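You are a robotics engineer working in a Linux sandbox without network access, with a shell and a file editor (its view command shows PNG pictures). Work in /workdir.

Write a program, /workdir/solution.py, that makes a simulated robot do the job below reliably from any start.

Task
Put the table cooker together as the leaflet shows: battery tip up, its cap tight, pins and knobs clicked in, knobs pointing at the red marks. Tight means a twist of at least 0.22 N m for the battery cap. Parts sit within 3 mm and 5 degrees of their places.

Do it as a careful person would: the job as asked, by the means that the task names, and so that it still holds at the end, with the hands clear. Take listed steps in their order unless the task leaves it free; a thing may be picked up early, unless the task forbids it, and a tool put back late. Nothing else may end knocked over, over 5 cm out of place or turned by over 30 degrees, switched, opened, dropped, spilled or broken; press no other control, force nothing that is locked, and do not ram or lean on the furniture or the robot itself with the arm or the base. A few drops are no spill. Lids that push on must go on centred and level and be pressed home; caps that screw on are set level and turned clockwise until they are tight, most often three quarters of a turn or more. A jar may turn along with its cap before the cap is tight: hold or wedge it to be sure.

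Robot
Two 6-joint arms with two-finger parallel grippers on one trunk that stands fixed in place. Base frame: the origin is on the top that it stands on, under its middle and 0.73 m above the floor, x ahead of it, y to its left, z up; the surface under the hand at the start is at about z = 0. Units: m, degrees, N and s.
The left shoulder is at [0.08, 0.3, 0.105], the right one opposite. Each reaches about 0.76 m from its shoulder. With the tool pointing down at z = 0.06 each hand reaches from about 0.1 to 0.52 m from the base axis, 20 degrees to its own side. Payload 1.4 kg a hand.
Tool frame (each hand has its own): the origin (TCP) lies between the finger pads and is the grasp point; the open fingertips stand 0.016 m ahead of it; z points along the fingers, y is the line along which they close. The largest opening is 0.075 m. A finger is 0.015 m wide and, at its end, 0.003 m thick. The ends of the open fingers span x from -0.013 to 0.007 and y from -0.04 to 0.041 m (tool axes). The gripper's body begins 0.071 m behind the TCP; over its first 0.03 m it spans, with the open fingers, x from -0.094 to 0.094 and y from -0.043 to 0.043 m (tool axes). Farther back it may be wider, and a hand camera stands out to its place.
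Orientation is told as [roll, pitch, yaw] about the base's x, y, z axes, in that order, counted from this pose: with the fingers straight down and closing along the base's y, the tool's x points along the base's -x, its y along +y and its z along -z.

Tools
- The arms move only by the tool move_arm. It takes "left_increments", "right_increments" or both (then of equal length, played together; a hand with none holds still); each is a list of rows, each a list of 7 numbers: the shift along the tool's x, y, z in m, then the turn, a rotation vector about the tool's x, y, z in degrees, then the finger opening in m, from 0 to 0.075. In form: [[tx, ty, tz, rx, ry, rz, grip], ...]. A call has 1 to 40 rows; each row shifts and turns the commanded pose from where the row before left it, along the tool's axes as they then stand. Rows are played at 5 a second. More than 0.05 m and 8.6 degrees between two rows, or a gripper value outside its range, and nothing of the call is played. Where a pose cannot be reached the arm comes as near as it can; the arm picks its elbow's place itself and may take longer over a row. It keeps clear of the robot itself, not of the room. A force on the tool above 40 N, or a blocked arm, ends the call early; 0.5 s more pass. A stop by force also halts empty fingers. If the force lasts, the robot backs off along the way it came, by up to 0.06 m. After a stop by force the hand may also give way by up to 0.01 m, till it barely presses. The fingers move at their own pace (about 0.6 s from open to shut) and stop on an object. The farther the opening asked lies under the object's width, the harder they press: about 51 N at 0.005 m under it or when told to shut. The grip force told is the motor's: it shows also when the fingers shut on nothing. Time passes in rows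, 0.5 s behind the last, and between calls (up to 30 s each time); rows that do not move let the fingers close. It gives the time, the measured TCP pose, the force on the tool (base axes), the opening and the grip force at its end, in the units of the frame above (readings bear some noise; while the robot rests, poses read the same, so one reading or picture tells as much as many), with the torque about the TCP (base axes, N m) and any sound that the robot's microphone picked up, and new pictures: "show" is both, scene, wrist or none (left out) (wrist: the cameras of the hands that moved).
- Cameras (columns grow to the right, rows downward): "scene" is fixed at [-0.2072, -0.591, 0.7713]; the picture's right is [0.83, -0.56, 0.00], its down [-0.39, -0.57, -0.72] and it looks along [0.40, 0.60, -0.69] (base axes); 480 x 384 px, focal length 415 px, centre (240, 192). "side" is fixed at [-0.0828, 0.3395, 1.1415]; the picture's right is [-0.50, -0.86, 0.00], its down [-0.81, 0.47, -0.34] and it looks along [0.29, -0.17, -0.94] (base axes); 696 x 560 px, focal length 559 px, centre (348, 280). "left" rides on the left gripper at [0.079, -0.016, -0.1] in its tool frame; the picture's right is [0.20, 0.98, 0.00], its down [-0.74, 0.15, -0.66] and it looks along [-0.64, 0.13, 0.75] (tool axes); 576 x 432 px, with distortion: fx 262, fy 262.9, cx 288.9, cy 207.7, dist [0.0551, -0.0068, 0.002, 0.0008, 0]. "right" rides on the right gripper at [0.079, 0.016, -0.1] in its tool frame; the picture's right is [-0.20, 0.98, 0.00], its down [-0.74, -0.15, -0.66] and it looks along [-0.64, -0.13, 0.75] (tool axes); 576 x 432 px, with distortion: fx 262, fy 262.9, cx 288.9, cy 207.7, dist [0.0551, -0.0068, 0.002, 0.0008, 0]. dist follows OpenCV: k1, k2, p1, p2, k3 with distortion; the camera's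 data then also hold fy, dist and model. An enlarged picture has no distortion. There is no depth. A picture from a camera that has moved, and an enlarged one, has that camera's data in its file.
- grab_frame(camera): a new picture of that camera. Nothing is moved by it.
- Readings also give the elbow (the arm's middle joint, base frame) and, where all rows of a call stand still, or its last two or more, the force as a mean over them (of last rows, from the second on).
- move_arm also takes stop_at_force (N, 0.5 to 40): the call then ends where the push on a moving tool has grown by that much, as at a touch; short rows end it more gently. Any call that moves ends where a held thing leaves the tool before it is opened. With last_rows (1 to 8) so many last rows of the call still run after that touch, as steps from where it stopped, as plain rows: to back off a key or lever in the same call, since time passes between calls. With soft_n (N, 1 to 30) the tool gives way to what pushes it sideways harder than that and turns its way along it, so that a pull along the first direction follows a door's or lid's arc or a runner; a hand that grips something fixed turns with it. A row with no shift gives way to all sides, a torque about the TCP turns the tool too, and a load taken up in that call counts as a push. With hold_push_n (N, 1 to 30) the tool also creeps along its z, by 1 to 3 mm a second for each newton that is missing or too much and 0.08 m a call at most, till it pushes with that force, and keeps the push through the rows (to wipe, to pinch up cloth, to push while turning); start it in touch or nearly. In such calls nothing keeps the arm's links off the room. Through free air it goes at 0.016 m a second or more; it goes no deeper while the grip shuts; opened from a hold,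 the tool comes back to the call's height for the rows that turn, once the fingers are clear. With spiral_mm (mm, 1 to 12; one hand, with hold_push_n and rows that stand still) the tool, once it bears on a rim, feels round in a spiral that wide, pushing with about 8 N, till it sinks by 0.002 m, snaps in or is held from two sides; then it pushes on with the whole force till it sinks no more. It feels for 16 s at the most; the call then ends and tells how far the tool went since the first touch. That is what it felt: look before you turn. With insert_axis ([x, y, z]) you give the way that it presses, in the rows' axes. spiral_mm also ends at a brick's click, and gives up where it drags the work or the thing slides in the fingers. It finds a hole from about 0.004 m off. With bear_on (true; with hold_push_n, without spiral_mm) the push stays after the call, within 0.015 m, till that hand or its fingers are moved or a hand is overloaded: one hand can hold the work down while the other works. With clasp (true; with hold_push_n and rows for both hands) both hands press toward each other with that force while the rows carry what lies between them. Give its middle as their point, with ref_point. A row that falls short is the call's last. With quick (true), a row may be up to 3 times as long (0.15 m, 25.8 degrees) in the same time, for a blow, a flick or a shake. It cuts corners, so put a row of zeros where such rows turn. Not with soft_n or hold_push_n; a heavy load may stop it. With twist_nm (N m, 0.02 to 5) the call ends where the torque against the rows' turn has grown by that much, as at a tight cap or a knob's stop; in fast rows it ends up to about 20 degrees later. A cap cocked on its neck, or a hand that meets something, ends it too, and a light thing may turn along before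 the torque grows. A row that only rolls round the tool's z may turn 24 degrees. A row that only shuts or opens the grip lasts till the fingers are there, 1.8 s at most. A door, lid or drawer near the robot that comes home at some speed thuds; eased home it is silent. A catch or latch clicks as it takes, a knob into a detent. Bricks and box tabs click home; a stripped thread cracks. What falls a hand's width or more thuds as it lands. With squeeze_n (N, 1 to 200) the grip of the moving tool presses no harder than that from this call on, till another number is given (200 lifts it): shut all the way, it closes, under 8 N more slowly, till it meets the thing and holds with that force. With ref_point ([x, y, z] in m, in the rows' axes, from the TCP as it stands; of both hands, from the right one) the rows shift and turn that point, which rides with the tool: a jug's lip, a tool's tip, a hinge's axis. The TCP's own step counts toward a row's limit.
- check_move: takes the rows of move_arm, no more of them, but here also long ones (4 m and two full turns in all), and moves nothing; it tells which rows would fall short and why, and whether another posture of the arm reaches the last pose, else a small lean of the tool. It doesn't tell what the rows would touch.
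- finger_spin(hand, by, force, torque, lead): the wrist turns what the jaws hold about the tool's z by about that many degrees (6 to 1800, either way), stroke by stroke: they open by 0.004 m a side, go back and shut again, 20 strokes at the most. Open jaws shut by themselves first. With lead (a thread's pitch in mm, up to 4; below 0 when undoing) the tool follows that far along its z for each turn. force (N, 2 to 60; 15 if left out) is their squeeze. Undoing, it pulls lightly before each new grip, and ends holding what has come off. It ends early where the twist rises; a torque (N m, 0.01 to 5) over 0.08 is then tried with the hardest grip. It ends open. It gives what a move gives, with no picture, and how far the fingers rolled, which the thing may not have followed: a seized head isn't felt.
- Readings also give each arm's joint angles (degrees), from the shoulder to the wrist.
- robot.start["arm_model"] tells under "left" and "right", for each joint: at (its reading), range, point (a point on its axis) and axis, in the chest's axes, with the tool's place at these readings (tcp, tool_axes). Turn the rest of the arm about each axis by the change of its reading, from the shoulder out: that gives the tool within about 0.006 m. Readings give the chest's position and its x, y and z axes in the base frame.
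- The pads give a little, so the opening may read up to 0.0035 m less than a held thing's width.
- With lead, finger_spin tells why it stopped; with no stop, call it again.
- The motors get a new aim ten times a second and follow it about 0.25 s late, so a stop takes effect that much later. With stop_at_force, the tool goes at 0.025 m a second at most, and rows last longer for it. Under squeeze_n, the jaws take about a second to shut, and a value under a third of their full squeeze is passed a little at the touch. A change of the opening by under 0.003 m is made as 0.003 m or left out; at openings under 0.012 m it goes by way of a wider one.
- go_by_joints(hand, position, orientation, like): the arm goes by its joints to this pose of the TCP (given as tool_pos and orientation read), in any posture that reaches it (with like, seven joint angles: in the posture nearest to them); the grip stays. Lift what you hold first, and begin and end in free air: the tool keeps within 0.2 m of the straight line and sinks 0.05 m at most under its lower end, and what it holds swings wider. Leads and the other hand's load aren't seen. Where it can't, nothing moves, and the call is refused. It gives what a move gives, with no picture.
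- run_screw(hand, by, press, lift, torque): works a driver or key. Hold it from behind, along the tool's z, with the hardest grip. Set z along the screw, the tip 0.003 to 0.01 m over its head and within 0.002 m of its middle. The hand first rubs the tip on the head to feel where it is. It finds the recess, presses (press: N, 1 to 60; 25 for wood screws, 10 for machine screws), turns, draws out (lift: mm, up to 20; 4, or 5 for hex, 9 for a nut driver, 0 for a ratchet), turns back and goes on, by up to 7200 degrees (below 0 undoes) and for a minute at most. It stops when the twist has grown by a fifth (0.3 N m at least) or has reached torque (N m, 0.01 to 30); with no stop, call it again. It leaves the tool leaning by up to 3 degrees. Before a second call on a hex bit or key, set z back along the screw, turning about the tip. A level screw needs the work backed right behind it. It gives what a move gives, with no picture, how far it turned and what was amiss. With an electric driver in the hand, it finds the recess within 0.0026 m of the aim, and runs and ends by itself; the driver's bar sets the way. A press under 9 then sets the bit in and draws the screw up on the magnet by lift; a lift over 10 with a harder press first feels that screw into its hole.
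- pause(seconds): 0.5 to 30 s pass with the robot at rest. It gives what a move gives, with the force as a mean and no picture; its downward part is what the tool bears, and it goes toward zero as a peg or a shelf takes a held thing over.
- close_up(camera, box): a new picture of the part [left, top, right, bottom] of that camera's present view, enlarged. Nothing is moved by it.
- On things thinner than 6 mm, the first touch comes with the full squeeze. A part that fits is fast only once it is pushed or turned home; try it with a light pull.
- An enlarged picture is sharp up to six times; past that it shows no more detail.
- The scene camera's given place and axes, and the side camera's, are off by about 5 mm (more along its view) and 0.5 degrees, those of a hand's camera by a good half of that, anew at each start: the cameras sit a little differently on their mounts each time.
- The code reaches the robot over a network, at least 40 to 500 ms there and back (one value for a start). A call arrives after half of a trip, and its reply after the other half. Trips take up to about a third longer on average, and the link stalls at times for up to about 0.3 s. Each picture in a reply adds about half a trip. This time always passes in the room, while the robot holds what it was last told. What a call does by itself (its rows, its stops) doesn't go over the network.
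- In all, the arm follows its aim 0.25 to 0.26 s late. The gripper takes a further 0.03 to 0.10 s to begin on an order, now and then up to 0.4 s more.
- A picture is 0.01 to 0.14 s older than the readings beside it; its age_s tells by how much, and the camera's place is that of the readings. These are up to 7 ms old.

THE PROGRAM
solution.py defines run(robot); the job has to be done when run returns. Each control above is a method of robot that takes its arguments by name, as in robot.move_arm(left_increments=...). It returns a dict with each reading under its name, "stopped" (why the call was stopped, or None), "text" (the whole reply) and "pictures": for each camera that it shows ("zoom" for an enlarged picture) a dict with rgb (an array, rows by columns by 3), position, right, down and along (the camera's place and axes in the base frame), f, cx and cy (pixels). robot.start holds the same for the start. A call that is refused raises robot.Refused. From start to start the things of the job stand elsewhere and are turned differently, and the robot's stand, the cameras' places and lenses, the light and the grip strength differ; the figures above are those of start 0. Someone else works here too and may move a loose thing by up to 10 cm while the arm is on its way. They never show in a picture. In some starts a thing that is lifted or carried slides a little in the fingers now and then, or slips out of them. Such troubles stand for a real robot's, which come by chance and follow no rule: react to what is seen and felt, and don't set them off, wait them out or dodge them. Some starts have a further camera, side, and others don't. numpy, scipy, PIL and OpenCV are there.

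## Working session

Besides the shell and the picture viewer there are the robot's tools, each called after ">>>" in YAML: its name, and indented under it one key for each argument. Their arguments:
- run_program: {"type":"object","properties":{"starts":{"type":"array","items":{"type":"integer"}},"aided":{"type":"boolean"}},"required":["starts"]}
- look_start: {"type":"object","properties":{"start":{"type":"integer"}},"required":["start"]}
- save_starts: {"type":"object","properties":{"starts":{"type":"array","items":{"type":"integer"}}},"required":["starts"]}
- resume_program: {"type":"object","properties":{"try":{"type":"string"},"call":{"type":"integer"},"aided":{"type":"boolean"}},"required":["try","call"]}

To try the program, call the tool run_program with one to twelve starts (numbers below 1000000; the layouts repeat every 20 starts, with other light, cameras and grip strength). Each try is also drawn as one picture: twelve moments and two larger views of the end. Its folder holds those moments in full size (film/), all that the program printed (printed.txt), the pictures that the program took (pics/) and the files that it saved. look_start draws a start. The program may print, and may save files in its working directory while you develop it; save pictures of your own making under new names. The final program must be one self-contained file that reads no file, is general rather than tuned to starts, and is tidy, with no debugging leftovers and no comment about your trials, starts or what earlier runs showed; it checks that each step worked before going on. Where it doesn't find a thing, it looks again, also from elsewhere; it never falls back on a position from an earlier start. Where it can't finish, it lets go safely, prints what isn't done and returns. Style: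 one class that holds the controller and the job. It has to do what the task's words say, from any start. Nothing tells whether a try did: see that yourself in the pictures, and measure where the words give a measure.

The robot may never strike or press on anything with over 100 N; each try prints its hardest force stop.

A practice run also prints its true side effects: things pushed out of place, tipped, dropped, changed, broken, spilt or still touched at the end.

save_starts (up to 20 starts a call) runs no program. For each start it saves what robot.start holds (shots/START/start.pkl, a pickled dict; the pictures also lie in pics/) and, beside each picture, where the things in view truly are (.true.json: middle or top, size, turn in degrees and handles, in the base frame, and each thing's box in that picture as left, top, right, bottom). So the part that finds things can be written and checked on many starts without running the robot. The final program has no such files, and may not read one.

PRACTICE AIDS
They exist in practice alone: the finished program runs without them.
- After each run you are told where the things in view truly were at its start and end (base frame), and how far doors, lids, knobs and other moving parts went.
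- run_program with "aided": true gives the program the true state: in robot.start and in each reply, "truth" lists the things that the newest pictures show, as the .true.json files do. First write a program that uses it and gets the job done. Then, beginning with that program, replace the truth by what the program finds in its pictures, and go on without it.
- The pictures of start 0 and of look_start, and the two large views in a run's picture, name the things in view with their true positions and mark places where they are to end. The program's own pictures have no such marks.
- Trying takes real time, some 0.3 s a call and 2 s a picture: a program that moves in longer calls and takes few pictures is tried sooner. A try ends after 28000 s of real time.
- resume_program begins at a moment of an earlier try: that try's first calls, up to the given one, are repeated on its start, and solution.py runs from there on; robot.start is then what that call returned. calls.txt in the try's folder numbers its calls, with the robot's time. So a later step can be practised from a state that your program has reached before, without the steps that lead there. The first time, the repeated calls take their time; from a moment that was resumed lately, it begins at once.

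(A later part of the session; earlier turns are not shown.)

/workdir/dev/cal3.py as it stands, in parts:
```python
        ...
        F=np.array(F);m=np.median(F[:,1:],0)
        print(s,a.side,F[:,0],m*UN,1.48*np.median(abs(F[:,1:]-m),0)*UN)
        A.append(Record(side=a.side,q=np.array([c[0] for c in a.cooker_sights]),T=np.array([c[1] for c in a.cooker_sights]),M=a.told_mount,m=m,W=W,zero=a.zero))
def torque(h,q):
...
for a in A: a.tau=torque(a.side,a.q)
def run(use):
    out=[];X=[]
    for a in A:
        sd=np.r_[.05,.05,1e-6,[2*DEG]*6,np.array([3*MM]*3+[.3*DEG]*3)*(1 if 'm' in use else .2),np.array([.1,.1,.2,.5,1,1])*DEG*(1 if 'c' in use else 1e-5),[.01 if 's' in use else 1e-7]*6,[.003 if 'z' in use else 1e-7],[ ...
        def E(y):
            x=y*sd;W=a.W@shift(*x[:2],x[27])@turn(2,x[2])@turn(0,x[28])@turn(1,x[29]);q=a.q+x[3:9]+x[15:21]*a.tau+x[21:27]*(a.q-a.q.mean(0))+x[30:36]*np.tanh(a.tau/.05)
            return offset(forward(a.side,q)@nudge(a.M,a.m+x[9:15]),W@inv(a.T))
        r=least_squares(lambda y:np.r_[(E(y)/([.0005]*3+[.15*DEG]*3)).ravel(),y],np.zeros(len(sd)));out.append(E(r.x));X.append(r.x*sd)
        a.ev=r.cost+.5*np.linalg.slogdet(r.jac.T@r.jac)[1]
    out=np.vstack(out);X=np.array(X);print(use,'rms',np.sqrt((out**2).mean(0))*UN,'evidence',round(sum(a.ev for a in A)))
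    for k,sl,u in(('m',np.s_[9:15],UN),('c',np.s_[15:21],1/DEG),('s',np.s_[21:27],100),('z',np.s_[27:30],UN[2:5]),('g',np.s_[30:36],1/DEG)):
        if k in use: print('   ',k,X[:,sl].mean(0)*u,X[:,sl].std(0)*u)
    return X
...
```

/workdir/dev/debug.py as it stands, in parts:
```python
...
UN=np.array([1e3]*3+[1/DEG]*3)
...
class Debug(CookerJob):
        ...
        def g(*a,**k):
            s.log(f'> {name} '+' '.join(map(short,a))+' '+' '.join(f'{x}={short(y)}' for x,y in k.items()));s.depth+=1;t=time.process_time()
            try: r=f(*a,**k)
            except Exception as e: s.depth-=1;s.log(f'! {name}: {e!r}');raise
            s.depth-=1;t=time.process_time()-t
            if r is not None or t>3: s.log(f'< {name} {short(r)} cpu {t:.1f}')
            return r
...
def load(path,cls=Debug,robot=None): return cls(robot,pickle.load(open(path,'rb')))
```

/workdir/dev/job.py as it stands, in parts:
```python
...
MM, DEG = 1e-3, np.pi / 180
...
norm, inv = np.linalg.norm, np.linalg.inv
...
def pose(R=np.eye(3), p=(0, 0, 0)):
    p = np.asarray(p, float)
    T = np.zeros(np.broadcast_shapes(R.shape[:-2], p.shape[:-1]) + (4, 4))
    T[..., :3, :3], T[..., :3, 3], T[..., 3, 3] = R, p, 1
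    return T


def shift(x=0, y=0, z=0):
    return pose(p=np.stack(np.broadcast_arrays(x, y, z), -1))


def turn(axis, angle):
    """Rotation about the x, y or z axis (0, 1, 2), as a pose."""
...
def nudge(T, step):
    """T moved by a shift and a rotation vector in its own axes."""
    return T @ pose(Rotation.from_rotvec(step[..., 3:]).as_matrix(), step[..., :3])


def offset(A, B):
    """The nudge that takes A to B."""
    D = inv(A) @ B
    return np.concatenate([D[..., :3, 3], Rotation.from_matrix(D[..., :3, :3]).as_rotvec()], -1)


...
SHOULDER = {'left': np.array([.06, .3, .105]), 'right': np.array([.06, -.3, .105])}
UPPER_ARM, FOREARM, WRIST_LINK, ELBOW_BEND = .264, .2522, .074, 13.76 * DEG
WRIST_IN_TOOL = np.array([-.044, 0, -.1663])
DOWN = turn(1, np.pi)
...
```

View /tmp/a.png

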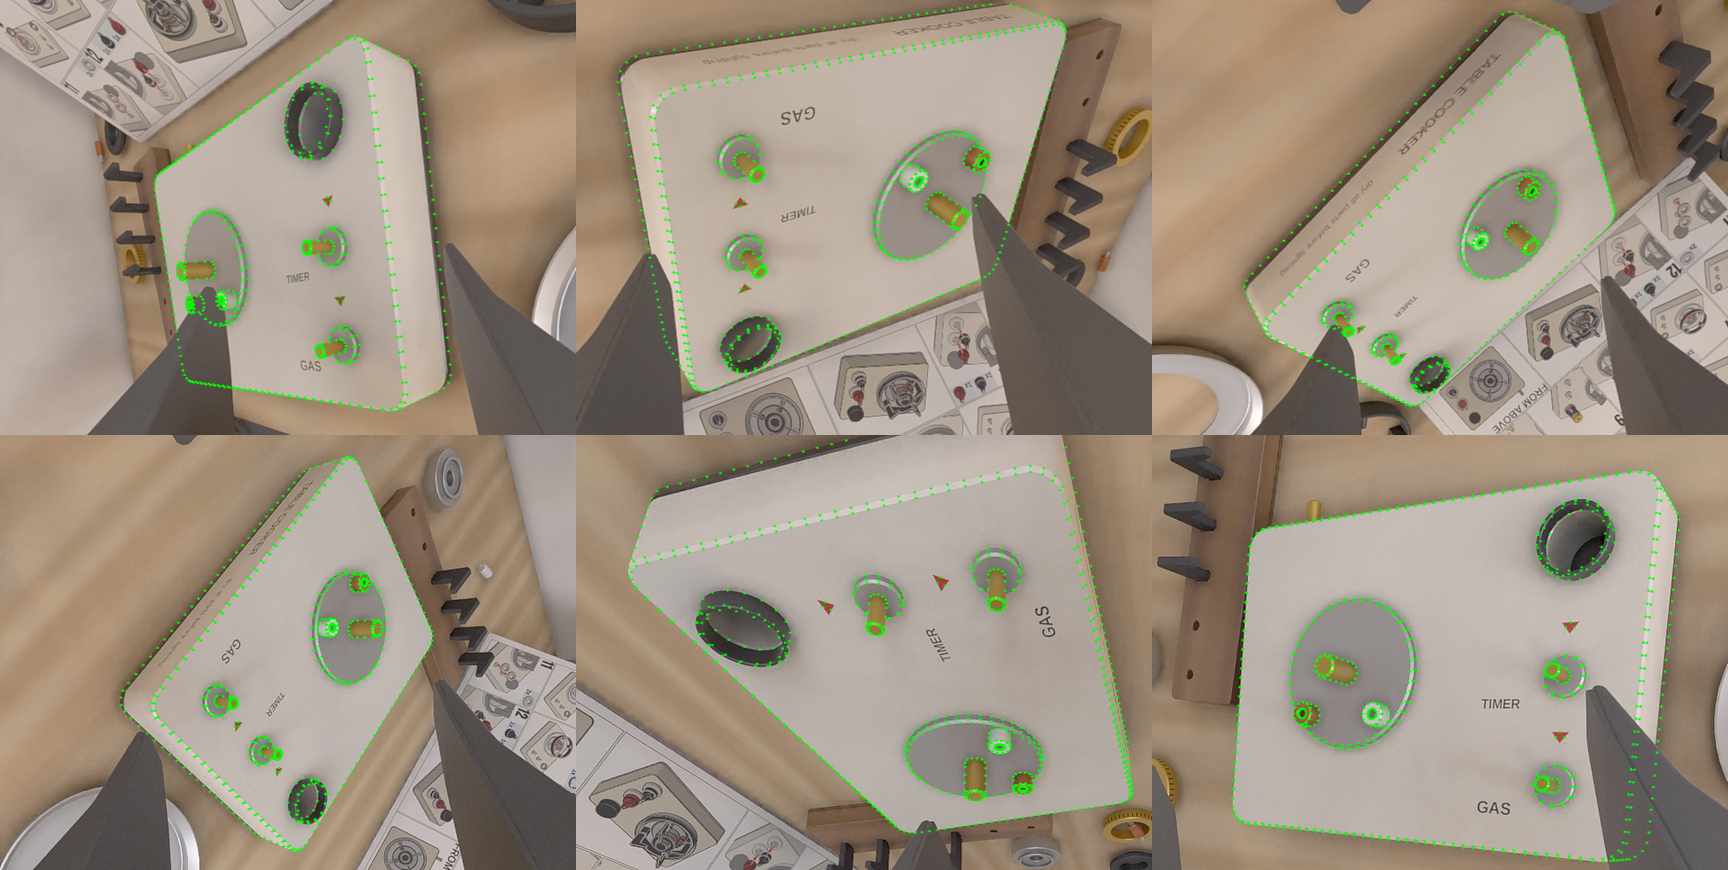

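```bash
cd /workdir/dev; python - <<'E'
s=open('cal3.py').read();s=s[:s.index('def run(use)')].replace("        print(s,a.side,F[:,0],m*UN,1.48*np.median(abs(F[:,1:]-m),0)*UN)\n","")
s+='''
pickle.dump(A,open('/tmp/A.pkl','wb'))
'''
open('cal3.py','w').write(s)
E
python cal3.py '/workdir/runs/011_start*'; cat > cal4.py <<'E'
import sys,os;sys.path.insert(0,'/workdir/dev');os.chdir('/tmp')
from debug import *
A=pickle.load(open('/tmp/A.pkl','rb'))
def chain(side,q,g):
    q0,q1,q2,q3,q4,q5=q.T;N=lambda k:nudge(np.eye(4),g[k])
    return pose(p=SHOULDER[side])@N(0)@turn(2,q0)@shift(.02)@N(1)@turn(1,q1-np.pi/2)@shift(UPPER_ARM)@N(2)@turn(1,q2-ELBOW_BEND)@shift(FOREARM)@N(3)@turn(1,q3+ELBOW_BEND-np.pi/2)@shift(z=-WRIST_LINK)@N(4)@turn(0,-q4)@N(5)@turn(2,-q5)@DOWN@pose(p=-WRIST_IN_TOOL)@N(6)
names=[f'g{k}{c}' for k in range(7) for c in('x','y','z','rx','ry','rz')]+[f'c{k}' for k in range(6)]+[f'b{k}' for k in range(6)]+[f's{k}' for k in range(6)]+['f']+[f'o{k}' for k in range(6)]+['wx','wy','wr']
SD=np.r_[np.tile([.002]*3+[.5*DEG]*3,7),np.array([.1,.1,.2,.5,1,1])*DEG,[.3*DEG]*6,[.01]*6,.005,[2*DEG]*6,.03,.03,.03]
MIR=np.r_[np.tile([1,-1,1,-1,1,-1],7),np.ones(28)]
def E(a,x):
    q=a.q+x[61:67];q=q+x[42:48]*a.tau+x[48:54]*np.tanh(a.tau/.05)+x[54:60]*a.q;T=a.T.copy();T[:,:3,3]*=1+x[60]
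    return (offset(chain(a.side,q,x[:42].reshape(7,6))@nudge(a.M,a.m),a.W@shift(*x[67:69])@turn(2,x[69])@inv(T))/([.0005]*3+[.15*DEG]*3)).ravel()
L=[]
for a in A:
    x=np.zeros(70);x[61:67]=a.zero;e=E(a,x);J=np.array([(E(a,x+1e-4*SD*np.eye(70)[k])-e)/1e-4 for k in range(70)]).T;L.append((e-J@(x/SD),J))
def ev(own,shared):
    n=len(L[0][0]);cols=[]
    for i,(e,J) in enumerate(L):
        for k in list(range(61,70))+own: c=np.zeros((len(L),n));c[i]=J[:,k];cols.append(c.ravel())
    for k,m in shared: cols.append(np.concatenate([J[:,k]*(MIR[k] if m and a.side=='right' else 1) for a,(e,J) in zip(A,L)]))
    B=np.array(cols).T;e=np.concatenate([e for e,J in L]);H=B.T@B+np.eye(B.shape[1]);x=-np.linalg.solve(H,B.T@e);r=e+B@x
    return .5*(r@r+x@x+np.linalg.slogdet(H)[1]),np.sqrt((r*r).mean()),x
own,sh=[],[];print(ev(own,sh)[:2])
for it in range(9):
    C=[(ev(own+[k],sh)[0],'own',k,0) for k in range(61) if k not in own]+[(ev(own,sh+[(k,m)])[0],'shared',k,m) for k in range(61) for m in((0,1) if MIR[k]<0 else (0,)) if (k,m) not in sh]
    C.sort();print([(round(c[0]),c[1],names[c[2]],c[3]) for c in C[:4]]);c=C[0]
    own.append(c[2]) if c[1]=='own' else sh.append(c[2:])
    e,r,x=ev(own,sh);print('   rms',round(r,2),[(names[k],m,round(v*SD[k]*(1e3 if SD[k]<.0021 and k<42 else 1/DEG),2)) for (k,m),v in zip(sh,x[len(x)-len(sh):])])
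E
python cal4.py | sed 's/np.float64//g'
```

```text
((945.9622456607415), (2.1787413642829687))
[(714, 'own', 'g0ry', 0), (739, 'shared', 'g0ry', 0), (751, 'own', 'g5y', 0), (776, 'shared', 'g5y', 1)]
   rms 1.73 []
[(651, 'shared', 'g0rx', 1), (653, 'own', 'g0rx', 0), (659, 'shared', 's4', 0), (660, 'shared', 'c4', 0)]
   rms 1.59 [('g0rx', 1, (0.4))]
[(621, 'own', 'f', 0), (621, 'own', 'g6y', 0), (624, 'own', 'g6rz', 0), (629, 'own', 'g6rx', 0)]
   rms 1.5 [('g0rx', 1, (0.42))]
[(589, 'own', 'g0z', 0), (589, 'own', 'g1z', 0), (600, 'own', 'g6y', 0), (600, 'own', 'g6rz', 0)]
   rms 1.38 [('g0rx', 1, (0.41))]
[(565, 'own', 'g6z', 0), (565, 'own', 'g5z', 0), (569, 'own', 'g6rx', 0), (572, 'shared', 'g6rx', 1)]
   rms 1.28 [('g0rx', 1, (0.49))]
[(541, 'own', 'g6rx', 0), (545, 'shared', 'g6rx', 1), (555, 'own', 'g6rz', 0), (556, 'own', 'g3x', 0)]
   rms 1.16 [('g0rx', 1, (0.49))]
[(531, 'own', 'g3x', 0), (532, 'own', 'g2rx', 0), (533, 'shared', 's5', 0), (535, 'own', 'g6rz', 0)]
   rms 1.1 [('g0rx', 1, (0.49))]
[(521, 'own', 'g2rx', 0), (523, 'own', 'g6rz', 0), (524, 'shared', 's5', 0), (524, 'shared', 'g0z', 0)]
   rms 1.04 [('g0rx', 1, (0.49))]
[(514, 'own', 'g6rz', 0), (515, 'own', 'g4z', 0), (516, 'shared', 'g0z', 0), (516, 'shared', 'g1z', 0)]
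   rms 1.0 [('g0rx', 1, (0.48))]
```

```bash
cd /workdir; wc -l dev/src/*.py dev/*.py; cat solution.py
```

```text
   151 dev/src/1_base.py
   193 dev/src/2_solids.py
   137 dev/src/3_shapes.py
   144 dev/src/4_vision.py
   110 dev/src/5_colour.py
   243 dev/src/6_class.py
   154 dev/src/7_survey.py
     2 dev/build.py
    13 dev/cal1.py
    26 dev/cal2.py
    24 dev/cal3.py
    28 dev/cal4.py
    80 dev/debug.py
     8 dev/ed.py
    52 dev/ex.py
    19 dev/f1.py
    15 dev/f2.py
     8 dev/f3.py
    26 dev/f4.py
    32 dev/f5.py
    25 dev/f6.py
    23 dev/f7.py
   142 dev/geo.py
  1132 dev/job.py
    68 dev/kin.py
    12 dev/m_cooker.py
    84 dev/m_parts.py
     5 dev/ovs.py
    38 dev/shape.py
    18 dev/show.py
  3012 total
import sys;sys.path.insert(0,'/workdir/dev')
from debug import *
class D(Debug):
    TRACE=('travel','route','sight_cooker','glimpse_cooker')
    def solve_calibration(s,seen):
        r=super().solve_calibration(seen);s.log('CAL',P(s.cooker.T),'rms',np.sqrt((r*r).mean()).round(2),'max',abs(r).max().round(1),*[(a.zero/DEG,offset(a.told_mount,a.mount)*UN) for a in s.arms])
def run(robot):
    j=D(robot)
    try:
        j.prepare();j.checkpoint('cal')
        for arm,ys in((j.left,(.3,.8)),(j.right,(-.45,.1))):
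            for x in(0,.25,.55):
              for y in np.linspace(*ys,4)[1:3]:
                q,e=j.viewpoints(arm,np.array([[x,y,0]]),.28,.5,50)
                if len(q): j.travel(arm,q[np.argmax(e[:,2,3]-.2*norm(e[:,:2,3]-[x,y],axis=1))],4);j.wide_view(arm)
        j.checkpoint('views')
    except Exception: j.log(traceback.format_exc());print(traceback.format_exc()[-600:])
    j.flush()
```

```bash
cd /workdir/dev; cat src/1_base.py src/2_solids.py
```

```text
"""Put the table cooker together as its leaflet shows.

The hand cameras find the things by colour and measure them by fitting their
edges. Views of the cooker calibrate both arms. Each part is then fetched with
a planned grasp, lined up over its seat, eased in and checked in a picture.
Lengths are in metres and angles in radians; shapes are drawn in millimetres.
"""
from itertools import product
from types import SimpleNamespace as Record

import cv2
import numpy as np
from scipy.optimize import least_squares
from scipy.sparse.csgraph import dijkstra
from scipy.spatial import ConvexHull, cKDTree
from scipy.spatial.transform import Rotation

MM, DEG = 1e-3, np.pi / 180
X, Y, Z = np.eye(3)
norm, inv = np.linalg.norm, np.linalg.inv


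# ---------------------------------------------------------------- poses

def pose(R=np.eye(3), p=(0, 0, 0)):
    p = np.asarray(p, float)
    T = np.zeros(np.broadcast_shapes(R.shape[:-2], p.shape[:-1]) + (4, 4))
    T[..., :3, :3], T[..., :3, 3], T[..., 3, 3] = R, p, 1
    return T


def shift(x=0, y=0, z=0):
    return pose(p=np.stack(np.broadcast_arrays(x, y, z), -1))


def turn(axis, angle):
    """Rotation about the x, y or z axis (0, 1, 2), as a pose."""
    T = pose(p=np.zeros(np.shape(angle) + (3,)))
    i, j = (axis + 1) % 3, (axis + 2) % 3
    T[..., i, i] = T[..., j, j] = np.cos(angle)
    T[..., j, i], T[..., i, j] = np.sin(angle), -np.sin(angle)
    return T


def apply(T, points):
    return np.asarray(points) @ np.swapaxes(T[..., :3, :3], -1, -2) + (
        T[:3, 3] if T.ndim == 2 else T[..., None, :3, 3])


def nudge(T, step):
    """T moved by a shift and a rotation vector in its own axes."""
    return T @ pose(Rotation.from_rotvec(step[..., 3:]).as_matrix(), step[..., :3])


def offset(A, B):
    """The nudge that takes A to B."""
    D = inv(A) @ B
    return np.concatenate([D[..., :3, 3], Rotation.from_matrix(D[..., :3, :3]).as_rotvec()], -1)


def swing(a, b):
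    """The shortest rotation that takes direction a to direction b."""
    axis = np.cross(a, b)
    angle = np.arctan2(norm(axis), a @ b)
    return pose(Rotation.from_rotvec(axis / (norm(axis) + 1e-12) * angle).as_matrix())


def yaw_of(T):
    return np.arctan2(T[1, 0], T[0, 0])


def upright(T, z=0):
    return shift(T[0, 3], T[1, 3], z) @ turn(2, yaw_of(T))


def carry_over(T):
    """Matrix that expresses a small nudge of a frame in the frame T inside it."""
    R, p = T[:3, :3], T[:3, 3]
    return np.block([[R.T, R.T @ np.cross(np.eye(3), p).T], [np.zeros((3, 3)), R.T]])


def spread(shifts, turns, frame=np.eye(4)):
    """Covariance of a pose that is uncertain by so many mm and degrees in the given frame."""
    sigma = np.r_[np.ones(3) * shifts * MM, np.ones(3) * turns * DEG]
    A = carry_over(inv(frame)) * sigma
    return A @ A.T


# ---------------------------------------------------------------- the arms

SHOULDER = {'left': np.array([.06, .3, .105]), 'right': np.array([.06, -.3, .105])}
UPPER_ARM, FOREARM, WRIST_LINK, ELBOW_BEND = .264, .2522, .074, 13.76 * DEG
WRIST_IN_TOOL = np.array([-.044, 0, -.1663])
DOWN = turn(1, np.pi)
JOINT_MIN = np.radians([-148, -88, 2, -88, -88, -118])
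JOINT_MAX = np.radians([148, 118, 175, 88, 88, 118])
STIFFNESS = np.array([80, 80, 80, 10, 10, 10.])
OPEN = .075


def links(side, q):
    """Frames of the turret, upper arm, forearm, wrist and tool."""
    q0, q1, q2, q3, q4, q5 = np.moveaxis(q, -1, 0)
    turret = pose(p=SHOULDER[side]) @ turn(2, q0)
    upper = turret @ shift(.02) @ turn(1, q1 - np.pi / 2)
    fore = upper @ shift(UPPER_ARM) @ turn(1, q2 - ELBOW_BEND)
    wrist = fore @ shift(FOREARM) @ turn(1, q3 + ELBOW_BEND - np.pi / 2) @ shift(z=-WRIST_LINK)
    tool = wrist @ turn(0, -q4) @ turn(2, -q5) @ DOWN @ pose(p=-WRIST_IN_TOOL)
    return turret, upper, fore, wrist, tool


def forward(side, q):
    return links(side, q)[-1]


def inverse(side, T):
    """Joint angles for tool poses, and how far they stay inside their limits."""
    wrist = T[..., :3, 3] + T[..., :3, :3] @ WRIST_IN_TOOL - SHOULDER[side]
    q0 = np.arctan2(wrist[..., 1], wrist[..., 0])
    M = turn(2, -q0) @ T @ DOWN
    pitch = np.arctan2(M[..., 0, 2], M[..., 2, 2])
    q4 = np.arcsin(np.clip(M[..., 1, 2], -1, 1))
    q5 = -np.arctan2(M[..., 1, 0], M[..., 1, 1])
    radius = norm(wrist[..., :2], axis=-1)
    r, z = radius - .02 + WRIST_LINK * np.sin(pitch), wrist[..., 2] + WRIST_LINK * np.cos(pitch)
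    cosine = (r * r + z * z - UPPER_ARM ** 2 - FOREARM ** 2) / (2 * UPPER_ARM * FOREARM)
    bend = np.arccos(np.clip(cosine, -1, 1))
    q1 = np.pi / 2 - np.arctan2(z, r) - np.arctan2(FOREARM * np.sin(bend),
                                                   UPPER_ARM + FOREARM * np.cos(bend))
    q2 = bend + ELBOW_BEND
    q = np.stack([q0, q1, q2, pitch + np.pi - q1 - q2, q4, q5], -1)
    room = np.minimum(q - JOINT_MIN, JOINT_MAX - q).min(-1)
    return q, np.minimum.reduce([room, bend - .3, 10 * (radius - .06)])


def jacobian(side, q):
    """Shift and turn of the TCP in base axes for each joint's motion."""
    T = forward(side, q)
    J = offset(T, forward(side, q + 1e-6 * np.eye(6))).T / 1e-6
    return np.kron(np.eye(2), T[:3, :3]) @ J


def dead_band(side, q):
    """How far friction lets each joint trail its command; it grows with the load."""
    turret, upper, fore, wrist, _ = links(side, q)
    shoulder, elbow, hand = [(link - turret)[:3, 3] @ turret[:3, 0] for link in (upper, fore, wrist)]
    at_elbow = 21 * (hand - elbow)
    at_shoulder = at_elbow + 31 * (elbow - shoulder)
    return np.radians([.3, .17 + .13 * abs(at_shoulder), .17 + .13 * abs(at_elbow), .75, .8, .7])


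# ---------------------------------------------------------------- solids

def turned(profile, colour, at=(0, 0), smooth=()):
    """Solid of revolution; the smooth corners of its profile show only as an outline."""
    V, at = np.array(profile, float) * MM, np.array([*at, 0]) * MM
    r, z = V[:, 0].max(), V[:, 1]
    return Record(profile=V, at=at, smooth=smooth, colour=colour, planes=None,
                  low=at + [-r, -r, z.min()], high=at + [r, r, z.max()])


def tube(inner, outer, bottom, top, chamfer=0, inner_chamfer=0, foot_chamfer=0):
    corners = [(inner, bottom), (outer - foot_chamfer, bottom), (outer, bottom + foot_chamfer),
               (outer, top - chamfer), (outer - chamfer, top), (inner + inner_chamfer, top),
               (inner, top - inner_chamfer)]
    return list(dict.fromkeys(corners))


def block(points, colour=None, creases=True):
    """Convex solid; each edge is held as its two ends and the normals of its two faces."""
    P = np.array(points, float) * MM
    hull = ConvexHull(P)
    normals = hull.equations[:, :3]
    edges = [[P[face[k - 1]], P[face[k - 2]], normals[i], normals[j]]
             for i, face in enumerate(hull.simplices) for k, j in enumerate(hull.neighbors[i])
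             if j > i and normals[i] @ normals[j] < .9999]
    edges = np.array(edges)
    return Record(profile=None, planes=np.unique(hull.equations.round(7), axis=0), edges=edges,
                  sharp=creases & ((edges[:, 2] * edges[:, 3]).sum(1) < .9), colour=colour,
                  low=P.min(0), high=P.max(0))


def keep_edges(solid, which):
    solid.edges, solid.sharp = solid.edges[which], solid.sharp[which]


def joined(first, second):
    """Two blocks that share a face, without the seam between them."""
    ends = [cKDTree(s.edges[:, :2].reshape(-1, 3)) for s in (second, first)]
    for s, other in zip((first, second), ends):
        keep_edges(s, other.query(s.edges[:, :2])[0].max(1) > 1e-6)
    return [first, second]


def patch(corners, z, colour=None):
    """A flat mark on a level face."""
    s = block([(x, y, z + d) for x, y in corners for d in (-.02, .02)], colour)
    keep_edges(s, s.edges[:, :2, 2].min(1) > z * MM)
    return s


def box(xs, ys, zs, chamfer=0):
    sides = np.array([xs, ys, zs], float)
    inset = sides + [chamfer, -chamfer]
    return [p for k in range(3) for p in product(*np.where(np.arange(3)[:, None] == k, sides, inset))]


def slab(xs, ys, zs, radius, bevel):
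    """Corners of a box with rounded upright edges and a bevelled top."""
    centres = [(xs[1] - radius, ys[1] - radius), (xs[0] + radius, ys[1] - radius),
               (xs[0] + radius, ys[0] + radius), (xs[1] - radius, ys[0] + radius)]
    levels = [(radius, zs[0]), (radius, zs[1] - bevel), (radius - bevel, zs[1])]
    return [(x + r * np.cos(a), y + r * np.sin(a), z) for k, (x, y) in enumerate(centres)
            for a in np.linspace(k, k + 1, 5) * np.pi / 2 for r, z in levels]


def plate(polygon, half_thickness, chamfer):
    """For each corner of a polygon in x and z, the four corners of a chamfered plate."""
    P = np.array(polygon, float)
    D = np.roll(P, -1, 0) - P
    N = D[:, ::-1] * [-1, 1] / norm(D, axis=1)[:, None]
    M = np.roll(N, 1, 0)
    inset = P + chamfer * (N + M) / (1 + (N * M).sum(1))[:, None]
    return np.array([[(x, s * y, z) for (x, z), y in ((p, half_thickness - chamfer), (q, half_thickness))
                      for s in (1, -1)] for p, q in zip(P, inset)])


def bounds(solids):
    return np.min([s.low for s in solids], 0), np.max([s.high for s in solids], 0)


def box_distance(low, high, points):
    return norm(np.maximum(np.maximum(low - points, points - high), 0), axis=-1)


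def distance(solids, points):
    """Signed distance of points from the solids; a lower bound where they are far off."""
    best = np.full(len(points), np.inf)
    for s in solids:
        d = box_distance(s.low, s.high, points)
        near = d < .07
        if s.profile is None:
            outside = (points[near] @ s.planes[:, :3].T + s.planes[:, 3]).max(1)
            d[near] = np.where(outside > 0, np.maximum(outside, d[near]), outside)
        else:
            local = points[near] - s.at
            P = np.c_[norm(local[:, :2], axis=1), local[:, 2]][:, None] - s.profile
            D = np.roll(s.profile, -1, 0) - s.profile
            t = np.clip((P * D).sum(2) / (D * D).sum(1), 0, 1)
            crossed = ((P[..., 1] >= 0) != (P[..., 1] >= D[:, 1])) & (
                (P[..., 0] * D[:, 1] - P[..., 1] * D[:, 0]) * D[:, 1] < 0)
            d[near] = norm(P - t[..., None] * D, axis=2).min(1) * (1 - 2 * (crossed.sum(1) % 2))
        best = np.minimum(best, d)
    return best


@np.errstate(all='ignore')
def cast(solids, origins, rays, near=0.):
    """Where in (near, 1) the rays origin + t * ray first hit, and which solid (-1: none)."""
    origins, near = np.broadcast_to(origins, rays.shape), np.broadcast_to(near, len(rays))
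    best, which = np.ones(len(rays)), np.full(len(rays), -1)
    for k, s in enumerate(solids):
        a, b = (s.low - 1e-6 - origins) / rays, (s.high + 1e-6 - origins) / rays
        i = np.flatnonzero(np.maximum(np.minimum(a, b).max(1), near)
                           < np.minimum(np.maximum(a, b).min(1), best))
        if not len(i):
            continue
        if s.profile is None:
            slope = rays[i] @ s.planes[:, :3].T
            t = -(origins[i] @ s.planes[:, :3].T + s.planes[:, 3]) / slope
            enter = np.maximum(np.where(slope < 0, t, -np.inf).max(1), near[i])
            t = np.where(enter < np.where(slope >= 0, t, np.inf).min(1) - 1e-5, enter, np.inf)
        else:
            t = profile_hits(s.profile, origins[i] - s.at, rays[i])
            t = np.where(t > near[i, None], t, np.inf).min(1)
        i, t = i[t < best[i]], t[t < best[i]]
        best[i], which[i] = t, k
    return best, which


def profile_hits(V, origins, rays):
    """Where rays meet each flat or conical face of a turned solid (inf: nowhere)."""
    D = np.roll(V, -1, 0) - V
    flat = abs(D[:, 1]) < 1e-7
    A, B, C = [(u[:, :2] * v[:, :2]).sum(1)[:, None]
               for u, v in ((rays, rays), (origins, rays), (origins, origins))]
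    z, dz = origins[:, 2:], rays[:, 2:]
    t = (V[flat, 1] - z) / dz
    along = (np.sqrt(A * t * t + 2 * B * t + C) - V[flat, 0]) / D[flat, 0]
    hits = [np.where((along >= 0) & (along <= 1), t, np.inf)]
    V, D = V[~flat], D[~flat]
    r, dr = V[:, 0] + D[:, 0] / D[:, 1] * (z - V[:, 1]), D[:, 0] / D[:, 1] * dz
    a, b, c = A - dr * dr, B - r * dr, C - r * r
    root = np.sqrt(b * b - a * c)
    for t in ((-b - root) / a, (-b + root) / a):
        along = (z + t * dz - V[:, 1]) / D[:, 1]
        hits.append(np.where((along >= 0) & (along <= 1) & (root > 1e-7), t, np.inf))
    return np.hstack(hits)


def in_sight(scenery, points, eye):
    """Which points no (solids, pose) of the scenery hides from the eye."""
    free = np.ones(len(points), bool)
    for solids, T in scenery:
        P = apply(inv(T), points[free])
        rays = apply(inv(T), eye) - P
        free[free] = cast(solids, P, rays, .25 * MM / norm(rays, axis=1))[1] < 0
    return free


def outline(solids, eye, step):
    """Points, tangents and edge numbers along the edges that face the eye."""
    pieces = []

    def add_line(a, b):
        count = int(norm(b - a) / step + .5)
        t = (np.arange(count)[:, None] + .5) / max(count, 1)
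        pieces.append((a + t * (b - a), np.tile((b - a) / norm(b - a), (count, 1))))

    for s in solids:
        if s.profile is None:
            front, back = [((eye - s.edges[:, 0]) * s.edges[:, j]).sum(1) > 0 for j in (2, 3)]
            for a, b, _, _ in s.edges[(front ^ back) | (front & s.sharp)]:
                add_line(a, b)
            continue
        c, D = eye - s.at, np.roll(s.profile, -1, 0) - s.profile
        N = D[:, ::-1] * [1, -1]
        for i, (r, z) in enumerate(s.profile):
            if r > 0:
                angles = np.linspace(0, 2 * np.pi, max(int(2 * np.pi * r / step), 12), endpoint=False)
                U = np.c_[np.cos(angles), np.sin(angles), 0 * angles]
                front, back = [n[0] * (U @ c - r) + n[1] * (c[2] - z) > 0 for n in (N[i - 1], N[i])]
                U = U[front ^ back if i in s.smooth else front | back]
                pieces.append((s.at + U * r + z * Z, np.cross(Z, U)))
            if abs(D[i, 1]) > 1.2 * MM and 2 * r + D[i, 0] > 0:
                grazing = (r - N[i, 1] * (c[2] - z) / N[i, 0]) / (norm(c[:2]) + 1e-9)
                for sign in (1, -1) if abs(grazing) < 1 else ():
                    a = np.arctan2(c[1], c[0]) + sign * np.arccos(grazing)
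                    B = np.array([[np.cos(a), np.sin(a), 0], Z])
                    add_line(s.at + s.profile[i] @ B, s.at + (s.profile[i] + D[i]) @ B)
    points, tangents = map(np.vstack, zip(*pieces))
    return points, tangents, np.repeat(np.arange(len(pieces)), [len(p) for p, _ in pieces])
```

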